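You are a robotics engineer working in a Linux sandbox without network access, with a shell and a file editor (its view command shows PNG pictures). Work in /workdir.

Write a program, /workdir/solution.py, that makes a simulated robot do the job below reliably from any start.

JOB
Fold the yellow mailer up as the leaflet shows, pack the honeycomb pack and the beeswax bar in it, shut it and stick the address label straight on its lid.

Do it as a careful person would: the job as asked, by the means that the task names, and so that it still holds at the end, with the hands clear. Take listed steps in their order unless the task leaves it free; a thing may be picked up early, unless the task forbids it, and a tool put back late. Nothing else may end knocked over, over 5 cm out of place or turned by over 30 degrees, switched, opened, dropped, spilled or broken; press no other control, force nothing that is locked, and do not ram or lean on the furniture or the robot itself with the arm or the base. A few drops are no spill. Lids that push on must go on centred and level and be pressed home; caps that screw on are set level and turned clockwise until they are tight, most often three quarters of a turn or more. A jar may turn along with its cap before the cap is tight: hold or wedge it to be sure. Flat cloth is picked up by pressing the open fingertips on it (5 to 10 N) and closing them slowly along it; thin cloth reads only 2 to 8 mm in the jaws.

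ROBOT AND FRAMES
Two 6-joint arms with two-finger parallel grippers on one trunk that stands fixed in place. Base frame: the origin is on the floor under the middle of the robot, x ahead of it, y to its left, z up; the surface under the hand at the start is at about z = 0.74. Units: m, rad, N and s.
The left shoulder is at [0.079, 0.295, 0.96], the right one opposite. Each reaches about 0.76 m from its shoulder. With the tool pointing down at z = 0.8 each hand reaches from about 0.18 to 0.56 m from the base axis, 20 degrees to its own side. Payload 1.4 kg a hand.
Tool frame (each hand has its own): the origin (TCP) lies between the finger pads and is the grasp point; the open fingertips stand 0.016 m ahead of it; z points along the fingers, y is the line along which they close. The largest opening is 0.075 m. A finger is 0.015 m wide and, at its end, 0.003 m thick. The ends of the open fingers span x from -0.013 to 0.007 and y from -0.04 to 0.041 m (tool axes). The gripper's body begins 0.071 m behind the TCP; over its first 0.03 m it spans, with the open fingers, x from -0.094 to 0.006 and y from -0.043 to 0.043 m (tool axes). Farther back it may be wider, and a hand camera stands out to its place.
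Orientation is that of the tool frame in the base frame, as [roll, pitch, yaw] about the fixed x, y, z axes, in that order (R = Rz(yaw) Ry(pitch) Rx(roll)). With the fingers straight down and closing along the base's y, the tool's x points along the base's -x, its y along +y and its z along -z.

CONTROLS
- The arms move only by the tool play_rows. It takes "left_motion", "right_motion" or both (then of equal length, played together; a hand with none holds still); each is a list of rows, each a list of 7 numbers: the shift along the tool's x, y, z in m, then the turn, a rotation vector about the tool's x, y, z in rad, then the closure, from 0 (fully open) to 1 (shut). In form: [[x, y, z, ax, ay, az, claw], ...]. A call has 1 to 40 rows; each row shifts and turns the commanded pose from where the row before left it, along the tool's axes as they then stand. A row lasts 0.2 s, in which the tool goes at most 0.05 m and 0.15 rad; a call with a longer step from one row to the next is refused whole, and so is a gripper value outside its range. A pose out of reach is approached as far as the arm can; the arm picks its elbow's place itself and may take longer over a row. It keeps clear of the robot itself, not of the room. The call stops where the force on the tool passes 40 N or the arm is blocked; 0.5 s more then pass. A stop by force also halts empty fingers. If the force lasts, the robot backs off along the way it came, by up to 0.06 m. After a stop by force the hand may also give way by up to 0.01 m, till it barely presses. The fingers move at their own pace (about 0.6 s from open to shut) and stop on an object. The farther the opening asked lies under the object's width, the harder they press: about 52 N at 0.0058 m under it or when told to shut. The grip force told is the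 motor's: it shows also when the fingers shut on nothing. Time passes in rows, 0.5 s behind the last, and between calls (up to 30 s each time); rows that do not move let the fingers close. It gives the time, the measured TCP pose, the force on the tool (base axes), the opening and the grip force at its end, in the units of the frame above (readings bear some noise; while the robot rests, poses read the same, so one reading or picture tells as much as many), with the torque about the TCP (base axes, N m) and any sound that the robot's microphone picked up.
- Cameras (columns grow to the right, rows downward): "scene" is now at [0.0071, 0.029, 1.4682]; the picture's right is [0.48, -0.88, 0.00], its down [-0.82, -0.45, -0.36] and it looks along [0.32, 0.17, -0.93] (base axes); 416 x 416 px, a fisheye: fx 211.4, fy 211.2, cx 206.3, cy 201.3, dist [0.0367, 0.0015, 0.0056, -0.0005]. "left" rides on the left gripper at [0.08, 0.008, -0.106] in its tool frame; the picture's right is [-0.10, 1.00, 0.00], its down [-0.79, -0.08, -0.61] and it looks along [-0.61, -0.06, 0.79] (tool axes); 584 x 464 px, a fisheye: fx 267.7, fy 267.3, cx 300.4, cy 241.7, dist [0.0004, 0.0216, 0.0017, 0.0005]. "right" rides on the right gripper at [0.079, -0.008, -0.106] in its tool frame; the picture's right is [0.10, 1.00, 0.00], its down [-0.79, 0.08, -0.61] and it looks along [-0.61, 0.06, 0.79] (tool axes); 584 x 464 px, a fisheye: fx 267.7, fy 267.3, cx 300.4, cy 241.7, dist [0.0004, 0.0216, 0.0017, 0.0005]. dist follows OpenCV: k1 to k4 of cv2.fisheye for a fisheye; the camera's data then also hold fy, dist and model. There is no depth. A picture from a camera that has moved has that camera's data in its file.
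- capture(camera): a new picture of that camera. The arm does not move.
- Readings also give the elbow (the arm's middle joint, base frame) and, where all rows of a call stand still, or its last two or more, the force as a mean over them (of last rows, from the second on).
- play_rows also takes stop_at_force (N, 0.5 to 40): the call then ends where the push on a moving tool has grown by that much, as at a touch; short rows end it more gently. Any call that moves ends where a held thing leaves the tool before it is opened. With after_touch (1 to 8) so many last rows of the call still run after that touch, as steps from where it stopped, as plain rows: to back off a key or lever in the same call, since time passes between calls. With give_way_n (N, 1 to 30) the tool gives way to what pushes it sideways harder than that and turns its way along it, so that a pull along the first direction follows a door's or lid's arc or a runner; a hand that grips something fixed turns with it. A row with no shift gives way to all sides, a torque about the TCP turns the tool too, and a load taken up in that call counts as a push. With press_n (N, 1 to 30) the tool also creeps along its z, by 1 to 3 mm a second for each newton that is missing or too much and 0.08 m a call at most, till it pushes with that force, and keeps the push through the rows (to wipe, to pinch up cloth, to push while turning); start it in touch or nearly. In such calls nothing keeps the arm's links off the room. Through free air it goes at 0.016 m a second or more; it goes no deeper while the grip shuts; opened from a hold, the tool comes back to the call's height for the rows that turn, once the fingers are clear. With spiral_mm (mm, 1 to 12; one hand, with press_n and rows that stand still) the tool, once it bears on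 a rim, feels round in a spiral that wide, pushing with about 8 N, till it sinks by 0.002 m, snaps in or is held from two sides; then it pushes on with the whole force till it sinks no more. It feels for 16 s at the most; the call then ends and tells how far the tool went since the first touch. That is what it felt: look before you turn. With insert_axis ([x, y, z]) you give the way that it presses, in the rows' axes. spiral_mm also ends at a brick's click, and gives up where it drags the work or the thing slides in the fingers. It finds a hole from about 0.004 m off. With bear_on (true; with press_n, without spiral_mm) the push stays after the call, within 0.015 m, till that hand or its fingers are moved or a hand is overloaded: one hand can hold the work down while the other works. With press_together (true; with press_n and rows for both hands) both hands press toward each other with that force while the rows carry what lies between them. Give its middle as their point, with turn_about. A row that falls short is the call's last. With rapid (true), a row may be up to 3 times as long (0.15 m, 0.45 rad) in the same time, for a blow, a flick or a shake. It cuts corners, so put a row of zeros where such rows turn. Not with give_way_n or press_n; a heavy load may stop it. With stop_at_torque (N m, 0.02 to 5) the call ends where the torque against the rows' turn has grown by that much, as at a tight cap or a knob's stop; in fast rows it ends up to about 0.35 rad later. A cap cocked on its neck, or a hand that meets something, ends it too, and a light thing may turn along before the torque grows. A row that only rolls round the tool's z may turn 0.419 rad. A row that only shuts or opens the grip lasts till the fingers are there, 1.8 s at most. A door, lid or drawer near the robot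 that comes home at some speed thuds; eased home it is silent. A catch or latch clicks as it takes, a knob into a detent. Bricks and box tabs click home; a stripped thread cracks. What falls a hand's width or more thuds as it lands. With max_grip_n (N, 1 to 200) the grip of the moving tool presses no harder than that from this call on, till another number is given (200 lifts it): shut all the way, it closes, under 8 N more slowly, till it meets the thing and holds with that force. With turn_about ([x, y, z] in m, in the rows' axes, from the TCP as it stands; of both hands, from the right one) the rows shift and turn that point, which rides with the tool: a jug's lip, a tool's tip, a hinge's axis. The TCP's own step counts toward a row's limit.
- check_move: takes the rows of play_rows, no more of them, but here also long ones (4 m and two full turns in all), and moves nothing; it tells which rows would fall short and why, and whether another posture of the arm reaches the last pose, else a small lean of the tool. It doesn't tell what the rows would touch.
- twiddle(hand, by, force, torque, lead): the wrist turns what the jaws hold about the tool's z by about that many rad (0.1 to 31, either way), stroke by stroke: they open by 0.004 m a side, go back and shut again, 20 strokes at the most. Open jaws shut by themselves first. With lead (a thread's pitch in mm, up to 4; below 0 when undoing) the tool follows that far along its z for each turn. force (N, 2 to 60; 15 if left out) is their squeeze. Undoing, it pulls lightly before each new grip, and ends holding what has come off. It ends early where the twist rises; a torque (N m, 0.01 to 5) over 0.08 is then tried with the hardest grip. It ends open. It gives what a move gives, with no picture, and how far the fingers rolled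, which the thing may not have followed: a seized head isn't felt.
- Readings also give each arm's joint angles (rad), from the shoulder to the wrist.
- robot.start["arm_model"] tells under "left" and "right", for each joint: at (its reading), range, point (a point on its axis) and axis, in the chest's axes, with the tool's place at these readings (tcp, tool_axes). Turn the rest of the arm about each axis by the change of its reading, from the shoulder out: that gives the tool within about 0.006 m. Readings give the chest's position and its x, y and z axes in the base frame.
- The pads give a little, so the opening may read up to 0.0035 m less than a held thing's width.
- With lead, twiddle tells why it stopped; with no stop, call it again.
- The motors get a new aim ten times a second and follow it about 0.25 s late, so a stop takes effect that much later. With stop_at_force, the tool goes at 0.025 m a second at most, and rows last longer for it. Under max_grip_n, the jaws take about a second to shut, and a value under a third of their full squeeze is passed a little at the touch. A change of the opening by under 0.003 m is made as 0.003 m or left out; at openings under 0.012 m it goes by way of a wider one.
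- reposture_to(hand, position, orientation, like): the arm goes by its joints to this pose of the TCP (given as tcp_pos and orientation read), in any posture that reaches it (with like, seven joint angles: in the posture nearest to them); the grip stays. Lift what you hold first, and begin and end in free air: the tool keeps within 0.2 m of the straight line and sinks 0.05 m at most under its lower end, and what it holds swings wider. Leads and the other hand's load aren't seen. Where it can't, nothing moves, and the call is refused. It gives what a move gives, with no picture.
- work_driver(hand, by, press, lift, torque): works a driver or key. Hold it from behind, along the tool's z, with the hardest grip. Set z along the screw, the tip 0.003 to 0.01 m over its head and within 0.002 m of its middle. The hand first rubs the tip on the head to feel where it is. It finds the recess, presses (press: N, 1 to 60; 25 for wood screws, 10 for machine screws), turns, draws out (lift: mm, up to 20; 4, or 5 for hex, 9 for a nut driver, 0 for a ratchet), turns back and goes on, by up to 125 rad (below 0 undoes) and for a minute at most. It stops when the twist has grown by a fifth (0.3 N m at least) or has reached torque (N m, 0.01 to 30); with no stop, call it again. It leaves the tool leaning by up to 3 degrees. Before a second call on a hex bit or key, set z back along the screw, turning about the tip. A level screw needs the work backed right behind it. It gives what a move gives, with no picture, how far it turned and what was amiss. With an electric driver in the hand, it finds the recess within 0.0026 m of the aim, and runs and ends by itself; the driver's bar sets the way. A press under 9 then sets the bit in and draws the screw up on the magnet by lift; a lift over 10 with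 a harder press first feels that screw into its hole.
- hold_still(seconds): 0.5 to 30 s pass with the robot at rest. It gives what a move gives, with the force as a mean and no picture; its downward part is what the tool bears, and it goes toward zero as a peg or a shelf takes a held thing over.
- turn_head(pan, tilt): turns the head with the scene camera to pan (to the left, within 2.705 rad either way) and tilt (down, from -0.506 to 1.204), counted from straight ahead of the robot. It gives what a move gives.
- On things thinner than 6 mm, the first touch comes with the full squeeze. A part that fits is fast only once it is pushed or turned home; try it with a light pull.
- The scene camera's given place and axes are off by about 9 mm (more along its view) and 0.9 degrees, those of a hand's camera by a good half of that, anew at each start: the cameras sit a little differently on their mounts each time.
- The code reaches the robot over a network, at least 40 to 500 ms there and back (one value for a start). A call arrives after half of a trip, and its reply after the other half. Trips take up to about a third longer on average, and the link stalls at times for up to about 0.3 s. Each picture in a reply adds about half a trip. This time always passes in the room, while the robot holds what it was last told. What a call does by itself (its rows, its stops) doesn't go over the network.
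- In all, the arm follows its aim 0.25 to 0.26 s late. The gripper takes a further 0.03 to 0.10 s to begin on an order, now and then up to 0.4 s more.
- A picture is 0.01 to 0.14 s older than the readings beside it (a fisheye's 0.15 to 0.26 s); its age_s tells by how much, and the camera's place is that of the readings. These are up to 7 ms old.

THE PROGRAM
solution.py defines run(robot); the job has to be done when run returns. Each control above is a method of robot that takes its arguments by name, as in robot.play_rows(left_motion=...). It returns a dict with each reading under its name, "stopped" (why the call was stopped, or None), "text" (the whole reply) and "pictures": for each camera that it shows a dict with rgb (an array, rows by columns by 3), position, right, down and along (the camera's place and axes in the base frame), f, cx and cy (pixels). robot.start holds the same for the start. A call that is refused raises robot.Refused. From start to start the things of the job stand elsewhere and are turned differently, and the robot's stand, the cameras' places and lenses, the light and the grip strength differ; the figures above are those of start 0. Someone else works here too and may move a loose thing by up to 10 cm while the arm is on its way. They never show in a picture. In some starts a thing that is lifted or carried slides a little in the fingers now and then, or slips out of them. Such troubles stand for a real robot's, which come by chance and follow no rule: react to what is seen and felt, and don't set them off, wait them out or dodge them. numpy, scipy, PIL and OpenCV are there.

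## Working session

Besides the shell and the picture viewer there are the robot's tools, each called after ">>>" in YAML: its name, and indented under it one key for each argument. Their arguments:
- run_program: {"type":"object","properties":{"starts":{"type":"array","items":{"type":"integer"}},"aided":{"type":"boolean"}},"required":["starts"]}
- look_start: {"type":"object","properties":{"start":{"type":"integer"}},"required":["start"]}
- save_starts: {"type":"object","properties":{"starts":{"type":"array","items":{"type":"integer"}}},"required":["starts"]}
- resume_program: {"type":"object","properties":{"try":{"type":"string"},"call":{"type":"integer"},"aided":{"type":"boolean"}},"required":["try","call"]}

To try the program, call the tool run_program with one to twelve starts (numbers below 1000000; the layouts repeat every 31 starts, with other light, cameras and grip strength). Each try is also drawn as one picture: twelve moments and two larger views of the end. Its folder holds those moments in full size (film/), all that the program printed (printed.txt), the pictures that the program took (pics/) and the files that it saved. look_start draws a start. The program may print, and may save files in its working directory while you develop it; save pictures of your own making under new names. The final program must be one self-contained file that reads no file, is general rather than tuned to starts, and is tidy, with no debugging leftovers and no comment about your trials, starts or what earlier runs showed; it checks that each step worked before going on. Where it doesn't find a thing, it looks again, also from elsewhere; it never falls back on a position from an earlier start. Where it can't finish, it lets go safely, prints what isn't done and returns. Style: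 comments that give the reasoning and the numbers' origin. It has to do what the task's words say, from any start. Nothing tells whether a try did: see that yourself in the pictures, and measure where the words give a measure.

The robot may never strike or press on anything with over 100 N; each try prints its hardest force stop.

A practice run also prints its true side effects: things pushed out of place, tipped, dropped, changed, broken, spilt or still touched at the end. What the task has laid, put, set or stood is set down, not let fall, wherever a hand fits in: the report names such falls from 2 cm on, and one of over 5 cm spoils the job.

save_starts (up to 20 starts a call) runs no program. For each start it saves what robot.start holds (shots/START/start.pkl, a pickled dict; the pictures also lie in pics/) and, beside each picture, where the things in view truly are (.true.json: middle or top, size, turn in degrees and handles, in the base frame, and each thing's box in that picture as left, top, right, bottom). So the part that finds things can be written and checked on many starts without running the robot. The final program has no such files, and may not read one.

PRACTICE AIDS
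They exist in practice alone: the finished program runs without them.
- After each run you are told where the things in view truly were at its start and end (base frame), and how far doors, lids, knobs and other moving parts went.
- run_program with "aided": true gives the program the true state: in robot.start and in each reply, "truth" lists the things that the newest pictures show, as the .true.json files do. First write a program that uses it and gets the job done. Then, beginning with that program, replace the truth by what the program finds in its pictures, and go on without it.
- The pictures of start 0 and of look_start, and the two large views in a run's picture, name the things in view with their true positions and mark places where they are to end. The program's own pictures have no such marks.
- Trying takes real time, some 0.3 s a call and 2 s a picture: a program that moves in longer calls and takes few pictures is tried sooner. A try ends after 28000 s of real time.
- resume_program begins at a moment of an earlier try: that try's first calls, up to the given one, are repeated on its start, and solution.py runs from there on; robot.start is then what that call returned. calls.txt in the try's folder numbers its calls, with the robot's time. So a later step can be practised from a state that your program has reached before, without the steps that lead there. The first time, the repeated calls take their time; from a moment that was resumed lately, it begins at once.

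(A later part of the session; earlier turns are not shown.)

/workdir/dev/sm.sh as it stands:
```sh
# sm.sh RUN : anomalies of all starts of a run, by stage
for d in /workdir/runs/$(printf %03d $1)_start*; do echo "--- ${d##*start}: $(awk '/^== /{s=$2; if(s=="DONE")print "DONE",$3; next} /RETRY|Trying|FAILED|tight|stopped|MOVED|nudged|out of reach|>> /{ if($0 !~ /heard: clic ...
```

>>> run_program:
  starts: [11,16,32,23,42,63,66,71,84,92,95,118]
  aided: true

```text
start 11: the program ran to its end; ended at 1356 s after 527 calls; force stops 0; side effects: none; picture: runs/067_start11/film.png
truly, at the start (base frame, m): yellow mailer middle [0.444, -0.156, 0.741], turned -121.0 degrees; honeycomb pack middle [0.57, 0.262, 0.753], turned 104.0 degrees; yellow mailer inside top [0.448, -0.158, 0.743], turned -121.0 degrees; beeswax bar middle [0.428, 0.095, 0.75], turned 24.0 degrees; address label middle [0.473, -0.472, 0.815], turned -70.0 degrees; yellow mailer right outer wall middle [0.379, -0.266, 0.741], turned to -0.0 degrees (shut 90.0, open 0.0); yellow mailer right wall top middle [0.362, -0.293, 0.741], turned to 0.0 degrees (shut 90.0, open 0.0); yellow mailer right front ear middle [0.308, -0.216, 0.741], turned to -0.0 degrees (shut 90.0, open 0.0); yellow mailer right inner wall middle [0.346, -0.321, 0.741], turned to 0.0 degrees (shut 90.0, open 0.0); yellow mailer right back ear middle [0.456, -0.305, 0.741], turned to 0.0 degrees (shut 90.0, open 0.0); yellow mailer front wall middle [0.369, -0.111, 0.741], turned to 0.0 degrees (shut 90.0, open 0.0); yellow mailer back wall middle [0.52, -0.201, 0.741], turned to -0.0 degrees (shut 90.0, open 0.0); yellow mailer right lid wing middle [0.539, -0.339, 0.741], turned to 0.0 degrees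 (shut 90.0, open 0.0); yellow mailer lid middle [0.594, -0.246, 0.741], turned to -0.0 degrees (shut 90.0, open 0.0); label feeder middle [0.513, -0.457, 0.777], turned -70.0 degrees; yellow mailer left outer wall middle [0.509, -0.047, 0.741], turned to -0.0 degrees (shut 90.0, open 0.0)
truly, at the end (base frame, m): yellow mailer middle [0.415, 0.063, 0.741], turned -49.0 degrees; address label middle [0.428, 0.047, 0.799], turned -48.0 degrees; label feeder middle [0.513, -0.457, 0.777], turned -70.0 degrees; suction nozzle middle [0.5, 0.766, 0.765], turned -90.0 degrees; yellow mailer left wall top middle [0.352, 0.135, 0.8], turned to 84.1 degrees (shut 90.0, open 0.0); yellow mailer left outer wall middle [0.35, 0.138, 0.771], turned to 89.5 degrees (shut 90.0, open 0.0)
truly, parts that move: yellow mailer right outer wall turns from 90 (shut) to 0 (open) degrees: -0 at the start, -0 to 90.5 on the way, 89.5 at the end; yellow mailer right wall top turns from 90 (shut) to 0 (open) degrees: 0 at the start, 0 to 99.2 on the way, 92.9 at the end; yellow mailer right front ear turns from 90 (shut) to 0 (open) degrees: -0 at the start, -20 to 154.6 on the way, 89.6 at the end; yellow mailer right inner wall turns from 90 (shut) to 0 (open) degrees: 0 at the start, 0 to 103.6 on the way, 86.4 at the end; yellow mailer right back ear turns from 90 (shut) to 0 (open) degrees: 0 at the start, 0 to 155.7 on the way, 89.5 at the end; yellow mailer front wall turns from 90 (shut) to 0 (open) degrees: 0 at the start, 0 to 143.5 on the way, 89.3 at the end; yellow mailer back wall turns from 90 (shut) to 0 (open) degrees: -0 at the start, -0.1 to 91.3 on the way, 91.1 at the end; yellow mailer right lid wing turns from 90 (shut) to 0 (open) degrees: 0 at the start, 0 to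 165.6 on the way, 96.8 at the end

start 16: the program ran to its end; ended at 1268 s after 516 calls; force stops 0; side effects: none; picture: runs/067_start16/film.png
truly, at the start (base frame, m): yellow mailer middle [0.417, 0.108, 0.741], turned -92.0 degrees; honeycomb pack middle [0.348, 0.468, 0.753], turned -18.0 degrees; yellow mailer inside top [0.421, 0.108, 0.743], turned -92.0 degrees; beeswax bar middle [0.59, 0.345, 0.75], turned -79.0 degrees; address label middle [0.539, -0.226, 0.815], turned -103.0 degrees; yellow mailer left front ear middle [0.335, 0.233, 0.741], turned to -0.0 degrees (shut 90.0, open 0.0); yellow mailer right front ear middle [0.325, -0.009, 0.741], turned to -0.0 degrees (shut 90.0, open 0.0); yellow mailer left wall top middle [0.423, 0.268, 0.741], turned to 0.0 degrees (shut 90.0, open 0.0); yellow mailer left outer wall middle [0.422, 0.236, 0.741], turned to -0.0 degrees (shut 90.0, open 0.0); yellow mailer left inner wall middle [0.425, 0.3, 0.741], turned to 0.0 degrees (shut 90.0, open 0.0); yellow mailer right wall top middle [0.41, -0.051, 0.741], turned to 0.0 degrees (shut 90.0, open 0.0); yellow mailer right outer wall middle [0.411, -0.019, 0.741], turned to -0.0 degrees (shut 90.0, open 0.0); yellow mailer right inner wall middle [0.408, -0.083, 0.741], turned to 0.0 degrees (shut 90.0, open 0.0); yellow mailer front wall middle [0.329, 0.112, 0.741], turned to 0.0 degrees (shut 90.0, open 0.0); yellow mailer left back ear middle [0.508, 0.226, 0.741], turned to 0.0 degrees (shut 90.0, open 0.0); yellow mailer right back ear middle [0.498, -0.016, 0.741], turned to 0.0 degrees (shut 90.0, open 0.0)
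truly, at the end (base frame, m): yellow mailer middle [0.392, 0.065, 0.741], turned -49.0 degrees; address label middle [0.41, 0.046, 0.799], turned -51.0 degrees; yellow mailer left wall top middle [0.329, 0.136, 0.8], turned to 82.5 degrees (shut 90.0, open 0.0); yellow mailer left outer wall middle [0.327, 0.139, 0.771], turned to 89.6 degrees (shut 90.0, open 0.0)
truly, parts that move: yellow mailer left front ear turns from 90 (shut) to 0 (open) degrees: -0 at the start, -26.2 to 154.6 on the way, 89.6 at the end; yellow mailer right front ear turns from 90 (shut) to 0 (open) degrees: -0 at the start, -26.2 to 155.3 on the way, 89.6 at the end; yellow mailer left wall top turns from 90 (shut) to 0 (open) degrees: 0 at the start, -0.4 to 98.8 on the way, 82.5 at the end; yellow mailer left outer wall turns from 90 (shut) to 0 (open) degrees: -0 at the start, -0 to 90.4 on the way, 89.6 at the end; yellow mailer left inner wall turns from 90 (shut) to 0 (open) degrees: 0 at the start, 0 to 108.9 on the way, 96.7 at the end; yellow mailer right wall top turns from 90 (shut) to 0 (open) degrees: 0 at the start, 0 to 99.3 on the way, 90.1 at the end; yellow mailer right outer wall turns from 90 (shut) to 0 (open) degrees: -0 at the start, -0 to 90.5 on the way, 89.5 at the end; yellow mailer right inner wall turns from 90 (shut) to 0 (open) degrees: 0 at the start, 0 to 106.9 on the way, 89.2 at the end

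start 32: the program ran to its end; ended at 1209 s after 520 calls; force stops 0; side effects: none; picture: runs/067_start32/film.png
truly, at the start (base frame, m): yellow mailer middle [0.43, -0.004, 0.741], turned -122.0 degrees; honeycomb pack middle [0.416, 0.325, 0.753], turned 175.0 degrees; yellow mailer inside top [0.433, -0.007, 0.743], turned -122.0 degrees; beeswax bar middle [0.222, 0.326, 0.75], turned 5.0 degrees; address label middle [0.377, -0.308, 0.815], turned -109.0 degrees; label feeder middle [0.418, -0.322, 0.777], turned -109.0 degrees; yellow mailer left front ear middle [0.42, 0.144, 0.741], turned to -0.0 degrees (shut 90.0, open 0.0); yellow mailer front wall middle [0.355, 0.042, 0.741], turned to 0.0 degrees (shut 90.0, open 0.0); yellow mailer left outer wall middle [0.497, 0.104, 0.741], turned to -0.0 degrees (shut 90.0, open 0.0); yellow mailer left wall top middle [0.514, 0.131, 0.741], turned to 0.0 degrees (shut 90.0, open 0.0); yellow mailer right inner wall middle [0.328, -0.167, 0.741], turned to 0.0 degrees (shut 90.0, open 0.0); yellow mailer left inner wall middle [0.531, 0.158, 0.741], turned to 0.0 degrees (shut 90.0, open 0.0); yellow mailer right wall top middle [0.345, -0.14, 0.741], turned to 0.0 degrees (shut 90.0, open 0.0); yellow mailer right back ear middle [0.439, -0.153, 0.741], turned to 0.0 degrees (shut 90.0, open 0.0); yellow mailer right outer wall middle [0.362, -0.113, 0.741], turned to -0.0 degrees (shut 90.0, open 0.0); yellow mailer right front ear middle [0.292, -0.061, 0.741], turned to -0.0 degrees (shut 90.0, open 0.0)
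truly, at the end (base frame, m): yellow mailer middle [0.385, 0.065, 0.741], turned -48.0 degrees; address label middle [0.403, 0.048, 0.799], turned -48.0 degrees; label feeder middle [0.418, -0.322, 0.777], turned -109.0 degrees; yellow mailer left wall top middle [0.322, 0.136, 0.8], turned to 82.9 degrees (shut 90.0, open 0.0); yellow mailer left outer wall middle [0.319, 0.138, 0.771], turned to 89.6 degrees (shut 90.0, open 0.0)
truly, parts that move: yellow mailer left front ear turns from 90 (shut) to 0 (open) degrees: -0 at the start, -27.8 to 155.2 on the way, 89.6 at the end; yellow mailer front wall turns from 90 (shut) to 0 (open) degrees: 0 at the start, 0 to 146.3 on the way, 89.3 at the end; yellow mailer left outer wall turns from 90 (shut) to 0 (open) degrees: -0 at the start, -0 to 90.4 on the way, 89.6 at the end; yellow mailer left wall top turns from 90 (shut) to 0 (open) degrees: 0 at the start, -0.1 to 99.1 on the way, 82.9 at the end; yellow mailer right inner wall turns from 90 (shut) to 0 (open) degrees: 0 at the start, 0 to 106.1 on the way, 94.3 at the end; yellow mailer left inner wall turns from 90 (shut) to 0 (open) degrees: 0 at the start, 0 to 108.2 on the way, 96.4 at the end; yellow mailer right wall top turns from 90 (shut) to 0 (open) degrees: 0 at the start, -0.1 to 99.3 on the way, 85 at the end; yellow mailer right back ear turns from 90 (shut) to 0 (open) degrees: 0 at the start, 0 to 152.2 on the way, 89.5 at the end

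start 23: the program ran to its end; ended at 1172 s after 530 calls; force stops 0; side effects: none; picture: runs/067_start23/film.png
truly, at the start (base frame, m): yellow mailer middle [0.359, -0.012, 0.741], turned -89.0 degrees; honeycomb pack middle [0.346, 0.441, 0.753], turned -119.0 degrees; yellow mailer inside top [0.363, -0.011, 0.743], turned -89.0 degrees; beeswax bar middle [0.333, 0.31, 0.75], turned 158.0 degrees; address label middle [0.385, -0.329, 0.815], turned -125.0 degrees; yellow mailer right outer wall middle [0.36, -0.139, 0.741], turned to -0.0 degrees (shut 90.0, open 0.0); yellow mailer right front ear middle [0.274, -0.133, 0.741], turned to -0.0 degrees (shut 90.0, open 0.0); yellow mailer right wall top middle [0.361, -0.171, 0.741], turned to 0.0 degrees (shut 90.0, open 0.0); yellow mailer front wall middle [0.271, -0.012, 0.741], turned to 0.0 degrees (shut 90.0, open 0.0); yellow mailer right inner wall middle [0.361, -0.203, 0.741], turned to 0.0 degrees (shut 90.0, open 0.0); yellow mailer right back ear middle [0.447, -0.132, 0.741], turned to 0.0 degrees (shut 90.0, open 0.0); yellow mailer back wall middle [0.447, -0.011, 0.741], turned to -0.0 degrees (shut 90.0, open 0.0); yellow mailer left inner wall middle [0.357, 0.18, 0.741], turned to 0.0 degrees (shut 90.0, open 0.0); yellow mailer left front ear middle [0.271, 0.109, 0.741], turned to -0.0 degrees (shut 90.0, open 0.0); yellow mailer left outer wall middle [0.358, 0.116, 0.741], turned to -0.0 degrees (shut 90.0, open 0.0); yellow mailer right lid wing middle [0.536, -0.118, 0.741], turned to 0.0 degrees (shut 90.0, open 0.0)
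truly, at the end (base frame, m): yellow mailer middle [0.407, 0.073, 0.741], turned -91.0 degrees; honeycomb pack middle [0.404, 0.047, 0.756], turned 178.0 degrees; yellow mailer inside top [0.411, 0.072, 0.743], turned -91.0 degrees; beeswax bar middle [0.414, 0.113, 0.753], turned 178.0 degrees; address label middle [0.385, -0.329, 0.815], turned -125.0 degrees; label feeder middle [0.421, -0.353, 0.777], turned -125.0 degrees; suction nozzle middle [0.4, 0.866, 0.765], turned -90.0 degrees; yellow mailer left wall top middle [0.409, 0.168, 0.8], turned to 82.2 degrees (shut 90.0, open 0.0)
truly, parts that move: yellow mailer right outer wall turns from 90 (shut) to 0 (open) degrees: -0 at the start, -0 to 90.5 on the way, 89.5 at the end; yellow mailer right front ear turns from 90 (shut) to 0 (open) degrees: -0 at the start, -27.9 to 156.1 on the way, 89.5 at the end; yellow mailer right wall top turns from 90 (shut) to 0 (open) degrees: 0 at the start, 0 to 99.2 on the way, 87.8 at the end; yellow mailer front wall turns from 90 (shut) to 0 (open) degrees: 0 at the start, 0 to 146.8 on the way, 89.5 at the end; yellow mailer right inner wall turns from 90 (shut) to 0 (open) degrees: 0 at the start, -0.1 to 107.8 on the way, 91.5 at the end; yellow mailer right back ear turns from 90 (shut) to 0 (open) degrees: 0 at the start, 0 to 154.4 on the way, 89.5 at the end; yellow mailer back wall turns from 90 (shut) to 0 (open) degrees: -0 at the start, -0.6 to 89.9 on the way, 89.9 at the end; yellow mailer left inner wall turns from 90 (shut) to 0 (open) degrees: 0 at the start, 0 to 108.7 on the way, 97 at the end

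start 42: the program ran to its end; ended at 1203 s after 553 calls; force stops 0; side effects: none; picture: runs/067_start42/film.png
truly, at the start (base frame, m): yellow mailer middle [0.444, -0.156, 0.741], turned -121.0 degrees; honeycomb pack middle [0.57, 0.262, 0.753], turned 104.0 degrees; yellow mailer inside top [0.448, -0.158, 0.743], turned -121.0 degrees; beeswax bar middle [0.428, 0.095, 0.75], turned 24.0 degrees; address label middle [0.473, -0.472, 0.815], turned -70.0 degrees; yellow mailer right front ear middle [0.308, -0.216, 0.741], turned to -0.0 degrees (shut 90.0, open 0.0); yellow mailer right outer wall middle [0.379, -0.266, 0.741], turned to -0.0 degrees (shut 90.0, open 0.0); yellow mailer front wall middle [0.369, -0.111, 0.741], turned to 0.0 degrees (shut 90.0, open 0.0); yellow mailer right wall top middle [0.362, -0.293, 0.741], turned to 0.0 degrees (shut 90.0, open 0.0); yellow mailer right inner wall middle [0.346, -0.321, 0.741], turned to 0.0 degrees (shut 90.0, open 0.0); yellow mailer right back ear middle [0.456, -0.305, 0.741], turned to 0.0 degrees (shut 90.0, open 0.0); yellow mailer back wall middle [0.52, -0.201, 0.741], turned to -0.0 degrees (shut 90.0, open 0.0); yellow mailer left front ear middle [0.432, -0.008, 0.741], turned to -0.0 degrees (shut 90.0, open 0.0); yellow mailer left outer wall middle [0.509, -0.047, 0.741], turned to -0.0 degrees (shut 90.0, open 0.0); yellow mailer right lid wing middle [0.539, -0.339, 0.741], turned to 0.0 degrees (shut 90.0, open 0.0); yellow mailer lid middle [0.594, -0.246, 0.741], turned to -0.0 degrees (shut 90.0, open 0.0)
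truly, at the end (base frame, m): yellow mailer middle [0.416, 0.063, 0.741], turned -51.0 degrees; address label middle [0.433, 0.045, 0.799], turned -51.0 degrees; label feeder middle [0.513, -0.457, 0.777], turned -70.0 degrees; suction nozzle middle [0.5, 0.766, 0.765], turned -90.0 degrees; yellow mailer left wall top middle [0.355, 0.137, 0.8], turned to 82.3 degrees (shut 90.0, open 0.0); yellow mailer left outer wall middle [0.353, 0.14, 0.771], turned to 89.6 degrees (shut 90.0, open 0.0)
truly, parts that move: yellow mailer right front ear turns from 90 (shut) to 0 (open) degrees: -0 at the start, -23.5 to 154.8 on the way, 89.5 at the end; yellow mailer right outer wall turns from 90 (shut) to 0 (open) degrees: -0 at the start, -0 to 90.5 on the way, 89.5 at the end; yellow mailer front wall turns from 90 (shut) to 0 (open) degrees: 0 at the start, 0 to 144.8 on the way, 89.3 at the end; yellow mailer right wall top turns from 90 (shut) to 0 (open) degrees: 0 at the start, 0 to 99 on the way, 84 at the end; yellow mailer right inner wall turns from 90 (shut) to 0 (open) degrees: 0 at the start, -0.1 to 107.4 on the way, 95.2 at the end; yellow mailer right back ear turns from 90 (shut) to 0 (open) degrees: 0 at the start, 0 to 152.2 on the way, 89.5 at the end; yellow mailer back wall turns from 90 (shut) to 0 (open) degrees: -0 at the start, -0.1 to 91.3 on the way, 91.1 at the end; yellow mailer left front ear turns from 90 (shut) to 0 (open) degrees: -0 at the start, -23.5 to 155.2 on the way, 89.6 at the end

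start 63: the program ran to its end; ended at 1252 s after 536 calls; force stops 0; side effects: none; picture: runs/067_start63/film.png
truly, at the start (base frame, m): yellow mailer middle [0.43, -0.004, 0.741], turned -122.0 degrees; honeycomb pack middle [0.416, 0.325, 0.753], turned 175.0 degrees; yellow mailer inside top [0.433, -0.007, 0.743], turned -122.0 degrees; beeswax bar middle [0.222, 0.326, 0.75], turned 5.0 degrees; address label middle [0.377, -0.308, 0.815], turned -109.0 degrees; yellow mailer right front ear middle [0.292, -0.061, 0.741], turned to -0.0 degrees (shut 90.0, open 0.0); yellow mailer right outer wall middle [0.362, -0.113, 0.741], turned to -0.0 degrees (shut 90.0, open 0.0); yellow mailer right wall top middle [0.345, -0.14, 0.741], turned to 0.0 degrees (shut 90.0, open 0.0); yellow mailer right inner wall middle [0.328, -0.167, 0.741], turned to 0.0 degrees (shut 90.0, open 0.0); yellow mailer front wall middle [0.355, 0.042, 0.741], turned to 0.0 degrees (shut 90.0, open 0.0); yellow mailer right back ear middle [0.439, -0.153, 0.741], turned to 0.0 degrees (shut 90.0, open 0.0); yellow mailer left front ear middle [0.42, 0.144, 0.741], turned to -0.0 degrees (shut 90.0, open 0.0); yellow mailer back wall middle [0.505, -0.051, 0.741], turned to -0.0 degrees (shut 90.0, open 0.0); yellow mailer right lid wing middle [0.521, -0.189, 0.741], turned to 0.0 degrees (shut 90.0, open 0.0); yellow mailer left outer wall middle [0.497, 0.104, 0.741], turned to -0.0 degrees (shut 90.0, open 0.0); label feeder middle [0.418, -0.322, 0.777], turned -109.0 degrees
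truly, at the end (base frame, m): yellow mailer middle [0.385, 0.067, 0.741], turned -49.0 degrees; address label middle [0.398, 0.05, 0.799], turned -50.0 degrees; label feeder middle [0.418, -0.322, 0.777], turned -109.0 degrees; yellow mailer left wall top middle [0.322, 0.138, 0.8], turned to 81.9 degrees (shut 90.0, open 0.0); yellow mailer left outer wall middle [0.32, 0.141, 0.771], turned to 89.6 degrees (shut 90.0, open 0.0)
truly, parts that move: yellow mailer right front ear turns from 90 (shut) to 0 (open) degrees: -0 at the start, -24.9 to 155.3 on the way, 89.6 at the end; yellow mailer right outer wall turns from 90 (shut) to 0 (open) degrees: -0 at the start, -0 to 90.5 on the way, 89.5 at the end; yellow mailer right wall top turns from 90 (shut) to 0 (open) degrees: 0 at the start, -0.4 to 99.3 on the way, 85 at the end; yellow mailer right inner wall turns from 90 (shut) to 0 (open) degrees: 0 at the start, -1 to 109.5 on the way, 94.2 at the end; yellow mailer front wall turns from 90 (shut) to 0 (open) degrees: 0 at the start, 0 to 145.3 on the way, 89.3 at the end; yellow mailer right back ear turns from 90 (shut) to 0 (open) degrees: 0 at the start, -0.1 to 152.2 on the way, 89.5 at the end; yellow mailer left front ear turns from 90 (shut) to 0 (open) degrees: -0 at the start, -24.9 to 155.8 on the way, 89.6 at the end; yellow mailer back wall turns from 90 (shut) to 0 (open) degrees: -0 at the start, -0 to 91.3 on the way, 91.1 at the end

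start 66: the program ran to its end; ended at 1183 s after 535 calls; force stops 0; side effects: none; picture: runs/067_start66/film.png
truly, at the start (base frame, m): yellow mailer middle [0.395, -0.03, 0.741], turned -84.0 degrees; honeycomb pack middle [0.286, 0.279, 0.753], turned -176.0 degrees; yellow mailer inside top [0.399, -0.03, 0.743], turned -84.0 degrees; beeswax bar middle [0.433, 0.297, 0.75], turned 156.0 degrees; address label middle [0.427, -0.411, 0.815], turned -71.0 degrees; yellow mailer left front ear middle [0.297, 0.082, 0.741], turned to -0.0 degrees (shut 90.0, open 0.0); yellow mailer left wall top middle [0.379, 0.129, 0.741], turned to 0.0 degrees (shut 90.0, open 0.0); yellow mailer left outer wall middle [0.382, 0.097, 0.741], turned to -0.0 degrees (shut 90.0, open 0.0); yellow mailer left inner wall middle [0.376, 0.161, 0.741], turned to 0.0 degrees (shut 90.0, open 0.0); yellow mailer front wall middle [0.308, -0.039, 0.741], turned to 0.0 degrees (shut 90.0, open 0.0); yellow mailer left back ear middle [0.469, 0.099, 0.741], turned to 0.0 degrees (shut 90.0, open 0.0); label feeder middle [0.467, -0.397, 0.777], turned -71.0 degrees; yellow mailer back wall middle [0.483, -0.021, 0.741], turned to -0.0 degrees (shut 90.0, open 0.0); yellow mailer left lid wing middle [0.559, 0.096, 0.741], turned to 0.0 degrees (shut 90.0, open 0.0); yellow mailer right front ear middle [0.321, -0.159, 0.741], turned to -0.0 degrees (shut 90.0, open 0.0); yellow mailer right outer wall middle [0.408, -0.157, 0.741], turned to -0.0 degrees (shut 90.0, open 0.0)
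truly, at the end (base frame, m): yellow mailer middle [0.385, 0.076, 0.741], turned -46.0 degrees; address label middle [0.4, 0.06, 0.799], turned -46.0 degrees; label feeder middle [0.467, -0.397, 0.777], turned -71.0 degrees; suction nozzle middle [0.4, 0.766, 0.765], turned -90.0 degrees; yellow mailer left wall top middle [0.319, 0.144, 0.8], turned to 82.8 degrees (shut 90.0, open 0.0); yellow mailer left outer wall middle [0.317, 0.147, 0.771], turned to 89.6 degrees (shut 90.0, open 0.0)
truly, parts that move: yellow mailer left front ear turns from 90 (shut) to 0 (open) degrees: -0 at the start, -18.8 to 155.4 on the way, 89.6 at the end; yellow mailer left wall top turns from 90 (shut) to 0 (open) degrees: 0 at the start, -0.1 to 97.7 on the way, 82.8 at the end; yellow mailer left outer wall turns from 90 (shut) to 0 (open) degrees: -0 at the start, -0 to 90.4 on the way, 89.6 at the end; yellow mailer left inner wall turns from 90 (shut) to 0 (open) degrees: 0 at the start, 0 to 106.5 on the way, 96.4 at the end; yellow mailer front wall turns from 90 (shut) to 0 (open) degrees: 0 at the start, 0 to 143 on the way, 89.3 at the end; yellow mailer left back ear turns from 90 (shut) to 0 (open) degrees: 0 at the start, 0 to 152.3 on the way, 89.5 at the end; yellow mailer back wall turns from 90 (shut) to 0 (open) degrees: -0 at the start, -0 to 91.3 on the way, 91.1 at the end; yellow mailer left lid wing turns from 90 (shut) to 0 (open) degrees: 0 at the start, 0 to 165.6 on the way, 96.1 at the end

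start 71: the program ran to its end; ended at 1178 s after 554 calls; force stops 0; side effects: none; picture: runs/067_start71/film.png
truly, at the start (base frame, m): yellow mailer middle [0.401, -0.023, 0.741], turned -131.0 degrees; honeycomb pack middle [0.389, 0.322, 0.753], turned -110.0 degrees; yellow mailer inside top [0.404, -0.026, 0.743], turned -131.0 degrees; beeswax bar middle [0.54, 0.26, 0.75], turned -31.0 degrees; address label middle [0.46, -0.429, 0.815], turned -55.0 degrees; yellow mailer front wall middle [0.335, 0.035, 0.741], turned to 0.0 degrees (shut 90.0, open 0.0); yellow mailer left front ear middle [0.416, 0.125, 0.741], turned to -0.0 degrees (shut 90.0, open 0.0); yellow mailer right outer wall middle [0.318, -0.119, 0.741], turned to -0.0 degrees (shut 90.0, open 0.0); yellow mailer right wall top middle [0.296, -0.143, 0.741], turned to 0.0 degrees (shut 90.0, open 0.0); yellow mailer right inner wall middle [0.275, -0.167, 0.741], turned to 0.0 degrees (shut 90.0, open 0.0); yellow mailer right front ear middle [0.256, -0.057, 0.741], turned to -0.0 degrees (shut 90.0, open 0.0); yellow mailer right back ear middle [0.387, -0.171, 0.741], turned to 0.0 degrees (shut 90.0, open 0.0); yellow mailer left outer wall middle [0.485, 0.073, 0.741], turned to -0.0 degrees (shut 90.0, open 0.0); yellow mailer left wall top middle [0.507, 0.097, 0.741], turned to 0.0 degrees (shut 90.0, open 0.0); yellow mailer back wall middle [0.468, -0.081, 0.741], turned to -0.0 degrees (shut 90.0, open 0.0); yellow mailer left inner wall middle [0.528, 0.121, 0.741], turned to 0.0 degrees (shut 90.0, open 0.0)
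truly, at the end (base frame, m): yellow mailer middle [0.381, 0.067, 0.741], turned -50.0 degrees; address label middle [0.391, 0.05, 0.799], turned -48.0 degrees; label feeder middle [0.495, -0.404, 0.777], turned -55.0 degrees; suction nozzle middle [0.45, 0.816, 0.765], turned -90.0 degrees; yellow mailer left wall top middle [0.32, 0.14, 0.8], turned to 82.7 degrees (shut 90.0, open 0.0); yellow mailer left outer wall middle [0.318, 0.142, 0.771], turned to 89.6 degrees (shut 90.0, open 0.0)
truly, parts that move: yellow mailer front wall turns from 90 (shut) to 0 (open) degrees: 0 at the start, 0 to 145.2 on the way, 89.3 at the end; yellow mailer left front ear turns from 90 (shut) to 0 (open) degrees: -0 at the start, -24.6 to 155.4 on the way, 89.6 at the end; yellow mailer right outer wall turns from 90 (shut) to 0 (open) degrees: -0 at the start, -0 to 90.5 on the way, 89.5 at the end; yellow mailer right wall top turns from 90 (shut) to 0 (open) degrees: 0 at the start, 0 to 99.4 on the way, 85.5 at the end; yellow mailer right inner wall turns from 90 (shut) to 0 (open) degrees: 0 at the start, 0 to 105.2 on the way, 93.8 at the end; yellow mailer right front ear turns from 90 (shut) to 0 (open) degrees: -0 at the start, -24.6 to 155.1 on the way, 89.6 at the end; yellow mailer right back ear turns from 90 (shut) to 0 (open) degrees: 0 at the start, 0 to 153.1 on the way, 89.5 at the end; yellow mailer left outer wall turns from 90 (shut) to 0 (open) degrees: -0 at the start, -0 to 90.4 on the way, 89.6 at the end

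start 84: the program ran to its end; ended at 1257 s after 554 calls; force stops 1, the hardest at 40 N; side effects: none; picture: runs/067_start84/film.png
truly, at the start (base frame, m): yellow mailer middle [0.352, 0.092, 0.741], turned -83.0 degrees; honeycomb pack middle [0.294, 0.4, 0.753], turned -153.0 degrees; yellow mailer inside top [0.356, 0.092, 0.743], turned -83.0 degrees; beeswax bar middle [0.447, 0.405, 0.75], turned 180.0 degrees; address label middle [0.337, -0.225, 0.815], turned -120.0 degrees; yellow mailer right front ear middle [0.28, -0.039, 0.741], turned to -0.0 degrees (shut 90.0, open 0.0); yellow mailer left inner wall middle [0.33, 0.282, 0.741], turned to 0.0 degrees (shut 90.0, open 0.0); yellow mailer left wall top middle [0.334, 0.25, 0.741], turned to 0.0 degrees (shut 90.0, open 0.0); yellow mailer front wall middle [0.265, 0.082, 0.741], turned to 0.0 degrees (shut 90.0, open 0.0); yellow mailer right outer wall middle [0.366, -0.035, 0.741], turned to -0.0 degrees (shut 90.0, open 0.0); yellow mailer left outer wall middle [0.337, 0.218, 0.741], turned to -0.0 degrees (shut 90.0, open 0.0); yellow mailer right wall top middle [0.37, -0.067, 0.741], turned to 0.0 degrees (shut 90.0, open 0.0); yellow mailer left front ear middle [0.252, 0.202, 0.741], turned to -0.0 degrees (shut 90.0, open 0.0); yellow mailer right inner wall middle [0.374, -0.099, 0.741], turned to 0.0 degrees (shut 90.0, open 0.0); yellow mailer left back ear middle [0.424, 0.222, 0.741], turned to 0.0 degrees (shut 90.0, open 0.0); yellow mailer right back ear middle [0.452, -0.019, 0.741], turned to 0.0 degrees (shut 90.0, open 0.0)
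truly, at the end (base frame, m): yellow mailer middle [0.396, 0.067, 0.741], turned -49.0 degrees; address label middle [0.412, 0.05, 0.799], turned -49.0 degrees; label feeder middle [0.374, -0.247, 0.777], turned -120.0 degrees; fuel cartridge middle [0.43, -0.85, 0.805], turned -90.0 degrees; yellow mailer left wall top middle [0.334, 0.139, 0.8], turned to 81.6 degrees (shut 90.0, open 0.0); yellow mailer left outer wall middle [0.332, 0.142, 0.771], turned to 89.6 degrees (shut 90.0, open 0.0)
truly, parts that move: yellow mailer right front ear turns from 90 (shut) to 0 (open) degrees: -0 at the start, -24.9 to 155.6 on the way, 89.7 at the end; yellow mailer left inner wall turns from 90 (shut) to 0 (open) degrees: 0 at the start, 0 to 110.2 on the way, 97.6 at the end; yellow mailer left wall top turns from 90 (shut) to 0 (open) degrees: 0 at the start, -0.3 to 98.6 on the way, 81.6 at the end; yellow mailer front wall turns from 90 (shut) to 0 (open) degrees: 0 at the start, 0 to 145.3 on the way, 89.3 at the end; yellow mailer right outer wall turns from 90 (shut) to 0 (open) degrees: -0 at the start, -0 to 90.5 on the way, 89.5 at the end; yellow mailer left outer wall turns from 90 (shut) to 0 (open) degrees: -0 at the start, -0 to 90.4 on the way, 89.6 at the end; yellow mailer right wall top turns from 90 (shut) to 0 (open) degrees: 0 at the start, -0.2 to 99.3 on the way, 92.8 at the end; yellow mailer left front ear turns from 90 (shut) to 0 (open) degrees: -0 at the start, -24.9 to 155 on the way, 89.6 at the end

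start 92: the program ran to its end; ended at 1204 s after 562 calls; force stops 0; side effects: none; picture: runs/067_start92/film.png
truly, at the start (base frame, m): yellow mailer middle [0.51, -0.099, 0.741], turned 74.0 degrees; honeycomb pack middle [0.412, 0.231, 0.753], turned -180.0 degrees; yellow mailer inside top [0.506, -0.098, 0.743], turned 74.0 degrees; beeswax bar middle [0.576, 0.227, 0.75], turned 54.0 degrees; address label middle [0.464, -0.398, 0.815], turned -104.0 degrees; yellow mailer right lid wing middle [0.371, 0.053, 0.741], turned to 0.0 degrees (shut 90.0, open 0.0); yellow mailer tuck flap middle [0.263, -0.029, 0.741], turned to -0.0 degrees (shut 90.0, open 0.0); yellow mailer lid middle [0.342, -0.052, 0.741], turned to -0.0 degrees (shut 90.0, open 0.0); yellow mailer right back ear middle [0.46, 0.041, 0.741], turned to 0.0 degrees (shut 90.0, open 0.0); yellow mailer left lid wing middle [0.311, -0.155, 0.741], turned to 0.0 degrees (shut 90.0, open 0.0); yellow mailer left back ear middle [0.394, -0.192, 0.741], turned to 0.0 degrees (shut 90.0, open 0.0); yellow mailer back wall middle [0.425, -0.075, 0.741], turned to -0.0 degrees (shut 90.0, open 0.0); yellow mailer right outer wall middle [0.545, 0.024, 0.741], turned to -0.0 degrees (shut 90.0, open 0.0); yellow mailer right wall top middle [0.554, 0.055, 0.741], turned to 0.0 degrees (shut 90.0, open 0.0); yellow mailer right inner wall middle [0.562, 0.085, 0.741], turned to 0.0 degrees (shut 90.0, open 0.0); yellow mailer left outer wall middle [0.475, -0.222, 0.741], turned to -0.0 degrees (shut 90.0, open 0.0)
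truly, at the end (base frame, m): address label middle [0.404, 0.056, 0.799], turned -46.0 degrees; label feeder middle [0.506, -0.409, 0.777], turned -104.0 degrees; yellow mailer left wall top middle [0.324, 0.144, 0.8], turned to 81.4 degrees (shut 90.0, open 0.0); suction nozzle middle [0.45, 0.816, 0.765], turned -90.0 degrees; yellow mailer left outer wall middle [0.322, 0.147, 0.771], turned to 89.6 degrees (shut 90.0, open 0.0)
truly, parts that move: yellow mailer right lid wing turns from 90 (shut) to 0 (open) degrees: 0 at the start, 0 to 164 on the way, 95 at the end; yellow mailer tuck flap turns from 90 (shut) to 0 (open) degrees: -0 at the start, -0.2 to 119.8 on the way, 88.3 at the end; yellow mailer lid turns from 90 (shut) to 0 (open) degrees: -0 at the start, -1.4 to 91.2 on the way, 91.2 at the end; yellow mailer right back ear turns from 90 (shut) to 0 (open) degrees: 0 at the start, 0 to 155.5 on the way, 89.5 at the end; yellow mailer left lid wing turns from 90 (shut) to 0 (open) degrees: 0 at the start, 0 to 167 on the way, 96.4 at the end; yellow mailer left back ear turns from 90 (shut) to 0 (open) degrees: 0 at the start, 0 to 153.6 on the way, 89.5 at the end; yellow mailer back wall turns from 90 (shut) to 0 (open) degrees: -0 at the start, -0.1 to 91.3 on the way, 91.1 at the end; yellow mailer right outer wall turns from 90 (shut) to 0 (open) degrees: -0 at the start, -0 to 90.5 on the way, 89.5 at the end

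start 95: the program ran to its end; ended at 1436 s after 576 calls; force stops 1, the hardest at 40 N; side effects: none; picture: runs/067_start95/film.png
truly, at the start (base frame, m): yellow mailer middle [0.474, 0.051, 0.741], turned 158.0 degrees; honeycomb pack middle [0.474, 0.35, 0.753], turned -31.0 degrees; yellow mailer inside top [0.473, 0.048, 0.743], turned 158.0 degrees; beeswax bar middle [0.666, 0.22, 0.75], turned -119.0 degrees; address label middle [0.629, -0.254, 0.815], turned -87.0 degrees; yellow mailer right lid wing middle [0.309, -0.072, 0.741], turned to 0.0 degrees (shut 90.0, open 0.0); yellow mailer right back ear middle [0.33, 0.015, 0.741], turned to 0.0 degrees (shut 90.0, open 0.0); yellow mailer lid middle [0.41, -0.111, 0.741], turned to -0.0 degrees (shut 90.0, open 0.0); yellow mailer right wall top middle [0.326, 0.11, 0.741], turned to -0.0 degrees (shut 90.0, open 0.0); yellow mailer right outer wall middle [0.356, 0.098, 0.741], turned to -0.0 degrees (shut 90.0, open 0.0); yellow mailer back wall middle [0.442, -0.031, 0.741], turned to -0.0 degrees (shut 90.0, open 0.0); yellow mailer right inner wall middle [0.296, 0.122, 0.741], turned to -0.0 degrees (shut 90.0, open 0.0); yellow mailer tuck flap middle [0.379, -0.188, 0.741], turned to -0.0 degrees (shut 90.0, open 0.0); yellow mailer right front ear middle [0.394, 0.177, 0.741], turned to -0.0 degrees (shut 90.0, open 0.0); yellow mailer left lid wing middle [0.51, -0.152, 0.741], turned to 0.0 degrees (shut 90.0, open 0.0); yellow mailer left back ear middle [0.555, -0.074, 0.741], turned to 0.0 degrees (shut 90.0, open 0.0)
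truly, at the end (base frame, m): yellow mailer middle [0.412, 0.066, 0.741], turned -49.0 degrees; address label middle [0.425, 0.048, 0.799], turned -47.0 degrees; yellow mailer left wall top middle [0.35, 0.138, 0.8], turned to 81.4 degrees (shut 90.0, open 0.0)
truly, parts that move: yellow mailer right lid wing turns from 90 (shut) to 0 (open) degrees: 0 at the start, 0 to 163.6 on the way, 95.3 at the end; yellow mailer right back ear turns from 90 (shut) to 0 (open) degrees: 0 at the start, 0 to 155.4 on the way, 89.5 at the end; yellow mailer lid turns from 90 (shut) to 0 (open) degrees: -0 at the start, -0.6 to 91.2 on the way, 91.2 at the end; yellow mailer right wall top turns from 90 (shut) to 0 (open) degrees: -0 at the start, -0.2 to 99.2 on the way, 93.1 at the end; yellow mailer right outer wall turns from 90 (shut) to 0 (open) degrees: -0 at the start, -0.1 to 90.4 on the way, 89.5 at the end; yellow mailer back wall turns from 90 (shut) to 0 (open) degrees: -0 at the start, -0.8 to 91.3 on the way, 91.1 at the end; yellow mailer right inner wall turns from 90 (shut) to 0 (open) degrees: -0 at the start, -0.2 to 108.4 on the way, 86.2 at the end; yellow mailer tuck flap turns from 90 (shut) to 0 (open) degrees: -0 at the start, -0.3 to 125.2 on the way, 88.3 at the end

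start 118: the program ran to its end; ended at 853 s after 383 calls; force stops 1, the hardest at 54 N; side effects: none; picture: runs/067_start118/film.png
truly, at the start (base frame, m): yellow mailer middle [0.448, 0.128, 0.741], turned 95.0 degrees; honeycomb pack middle [0.441, 0.42, 0.753], turned -107.0 degrees; yellow mailer inside top [0.444, 0.128, 0.743], turned 95.0 degrees; beeswax bar middle [0.585, 0.376, 0.75], turned 16.0 degrees; address label middle [0.482, -0.248, 0.815], turned -115.0 degrees; yellow mailer left lid wing middle [0.282, 0.006, 0.741], turned to 0.0 degrees (shut 90.0, open 0.0); yellow mailer left back ear middle [0.371, 0.0, 0.741], turned to 0.0 degrees (shut 90.0, open 0.0); yellow mailer lid middle [0.274, 0.114, 0.741], turned to -0.0 degrees (shut 90.0, open 0.0); yellow mailer tuck flap middle [0.192, 0.107, 0.741], turned to -0.0 degrees (shut 90.0, open 0.0); yellow mailer right back ear middle [0.352, 0.242, 0.741], turned to 0.0 degrees (shut 90.0, open 0.0); yellow mailer right inner wall middle [0.433, 0.319, 0.741], turned to 0.0 degrees (shut 90.0, open 0.0); yellow mailer back wall middle [0.36, 0.121, 0.741], turned to -0.0 degrees (shut 90.0, open 0.0); yellow mailer right wall top middle [0.435, 0.287, 0.741], turned to 0.0 degrees (shut 90.0, open 0.0); yellow mailer right lid wing middle [0.264, 0.222, 0.741], turned to 0.0 degrees (shut 90.0, open 0.0); yellow mailer right outer wall middle [0.438, 0.255, 0.741], turned to -0.0 degrees (shut 90.0, open 0.0); yellow mailer left outer wall middle [0.458, 0.001, 0.741], turned to -0.0 degrees (shut 90.0, open 0.0)
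truly, at the end (base frame, m): yellow mailer middle [0.392, 0.027, 0.741], turned -79.0 degrees; honeycomb pack middle [0.441, 0.42, 0.753], turned -107.0 degrees; yellow mailer inside top [0.395, 0.028, 0.743], turned -79.0 degrees; beeswax bar middle [0.585, 0.376, 0.75], turned 16.0 degrees; address label middle [0.482, -0.248, 0.815], turned -115.0 degrees; yellow mailer left inner wall middle [0.365, 0.164, 0.812], turned to 54.6 degrees (shut 90.0, open 0.0); label feeder middle [0.521, -0.266, 0.777], turned -115.0 degrees; yellow mailer left wall top middle [0.364, 0.169, 0.782], turned to 8.8 degrees (shut 90.0, open 0.0)
truly, parts that move: yellow mailer left lid wing turns from 90 (shut) to 0 (open) degrees: 0 at the start, -3.4 to 0.4 on the way, -1.3 at the end; yellow mailer left back ear turns from 90 (shut) to 0 (open) degrees: 0 at the start, 0 to 152.2 on the way, 89 at the end; yellow mailer lid turns from 90 (shut) to 0 (open) degrees: -0 at the start, -1.4 to 0.2 on the way, 0.2 at the end; yellow mailer tuck flap turns from 90 (shut) to 0 (open) degrees: -0 at the start, -0 to 0.3 on the way, 0.2 at the end; yellow mailer right back ear turns from 90 (shut) to 0 (open) degrees: 0 at the start, 0 to 154.7 on the way, 91.6 at the end; yellow mailer right inner wall turns from 90 (shut) to 0 (open) degrees: 0 at the start, 0 to 0.2 on the way, 0.1 at the end; yellow mailer back wall turns from 90 (shut) to 0 (open) degrees: -0 at the start, -0.9 to 91.7 on the way, 45.5 at the end; yellow mailer right wall top turns from 90 (shut) to 0 (open) degrees: 0 at the start, -0.2 to 0.3 on the way, -0.1 at the end
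```

```bash
cd /workdir/dev; ./sm.sh 67
```

```text
--- 11: rfe:tight left 0.74;pack:tight left 0.74;DONE 1354.7;
--- 118: rfe:tight left 0.61;lr:RETRY None {'back': 46, 'left outer': 52, 'left top': 42, 'left inner': 66};lr: (left hand): the force on the tool passed its limit at 54 N ;lr:RETRY a hand has met something in its way {'back': 46, 'left outer': 52, 'left top': 42, 'left inner': 66};lr: >> stopped in row 3 (left hand): the held thing left the tool; the commanded pose is now the measured one;lr: (left hand): the held thing left the tool; the commanded pose is now the measured one [];lr:RETRY None {'back': 46, 'left outer': 52, 'left top': 42, 'left inner': 66};lr: >> stopped in row 3 (left hand): the held thing left the tool; the commanded pose is now the measured one;lr: (left hand): the held thing left the tool; the commanded pose is now the measured one [];lr:RETRY None {'back': 46, 'left outer': 52, 'left top': 42, 'left inner': 66};lr:FAILED Unfinished('the card springs back');
--- 16: rfe:tight left 0.6;pack:tight left 0.3;pack:tight left 0.52;pack:tight left 0.3;pack: MOVED bar [0.5851, 0.3476, 0.75] -78.6 -> [0.4841, 0.3439, 0.75] -77.6 0;pack:271 nudged l:[-276.4 78.2 42.8] lag[ 0.8 -0.3 -2.2] F[ 0.6 2.2 -1.8] w0.0 g40 M(-2,-3,-0);pack:tight left 0.52;DONE 1267.6;
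--- 23: front: >> stopped in row 8 (right hand): the held thing left the tool; the commanded pose is now the measured one;front: (right hand): the held thing left the tool; the commanded pose is now the measured one [];front:RETRY None {'front': 0};rfe:tight left 0.69;pack:tight left 0.49;tuck:RETRY the right hand does not find the box's rim ();tuck:FAILED Unfinished(Upset("the right hand does not find the box's rim"));
--- 32: front:tight left 0.38;rfe:tight left 0.63;pack:tight travel left 0.51 0.9;pack:tight left 0.3;pack: MOVED bar [0.2231, 0.3242, 0.75] 5.4 -> [0.3371, 0.322, 0.75] 4.4 0;pack:275 nudged l:[-255.3 -57.8 44.2] lag[-0.1 0.8 -0.8] F[ 0.7 1.2 -2.2] w0.0 g39 M(-3,-1,0);pack:tight left 0.3;DONE 1208.5;
--- 42: rfe:tight left 0.75;DONE 1202.4;
--- 63: rfe:tight left 0.63;pack:tight left 0.3;pack:tight left 0.62;pack:tight left 0.3;pack: MOVED bar [0.2219, 0.3237, 0.75] 5.7 -> [0.3287, 0.3479, 0.75] 5.7 0;pack:277 nudged l:[-280.7 -60.2 43.9] lag[ 2.4 1.5 -1.1] F[ 1.3 0.1 -1.7] w0.0 g38 M(-2,-2,0);pack:tight left 0.3;pack:tight left 0.55;DONE 1251.4;
--- 66: rfe:tight left 0.7;pack:tight left 0.3;pack: MOVED pack [0.3668, 0.3809, 0.753] -165.4 -> [0.4169, 0.4528, 0.753] -164.4 0;pack:Trying again: the pack is not where it was;DONE 1183.2;
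--- 71: rfe:tight left 0.63;pack:tight left 0.31;pack:tight left 0.53;DONE 1177.9;
--- 84: rfe:tight left 0.6;lr: (right hand): the force on the tool passed its limit at 40 N ;pack:tight left 0.3;pack:tight left 0.41;DONE 1256.4;
--- 92: rfe:tight left 0.68;pack:tight left 0.78;DONE 1204.4;
--- 95: bring:tight left 0.3;bring: MOVED bar [0.6651, 0.223, 0.75] -118.6 -> [0.5599, 0.2533, 0.75] -118.6 0;bring:28 nudged l:[ -8.2 -216.8 43.2] lag[-1.4 -0.5 -1.8] F[-0.8 -0.1 -2.8] w0.0 g38;front: (right hand): the force on the tool passed its limit at 40 N ;front:RETRY a hand has met something in its way {'front': 20};rfe:tight left 0.62;pack: MOVED bar [0.4619, 0.478, 0.75] 24.6 -> [0.4058, 0.4633, 0.75] 24.6 0;pack:Trying again: the bar is not where it was;DONE 1435.0;
```

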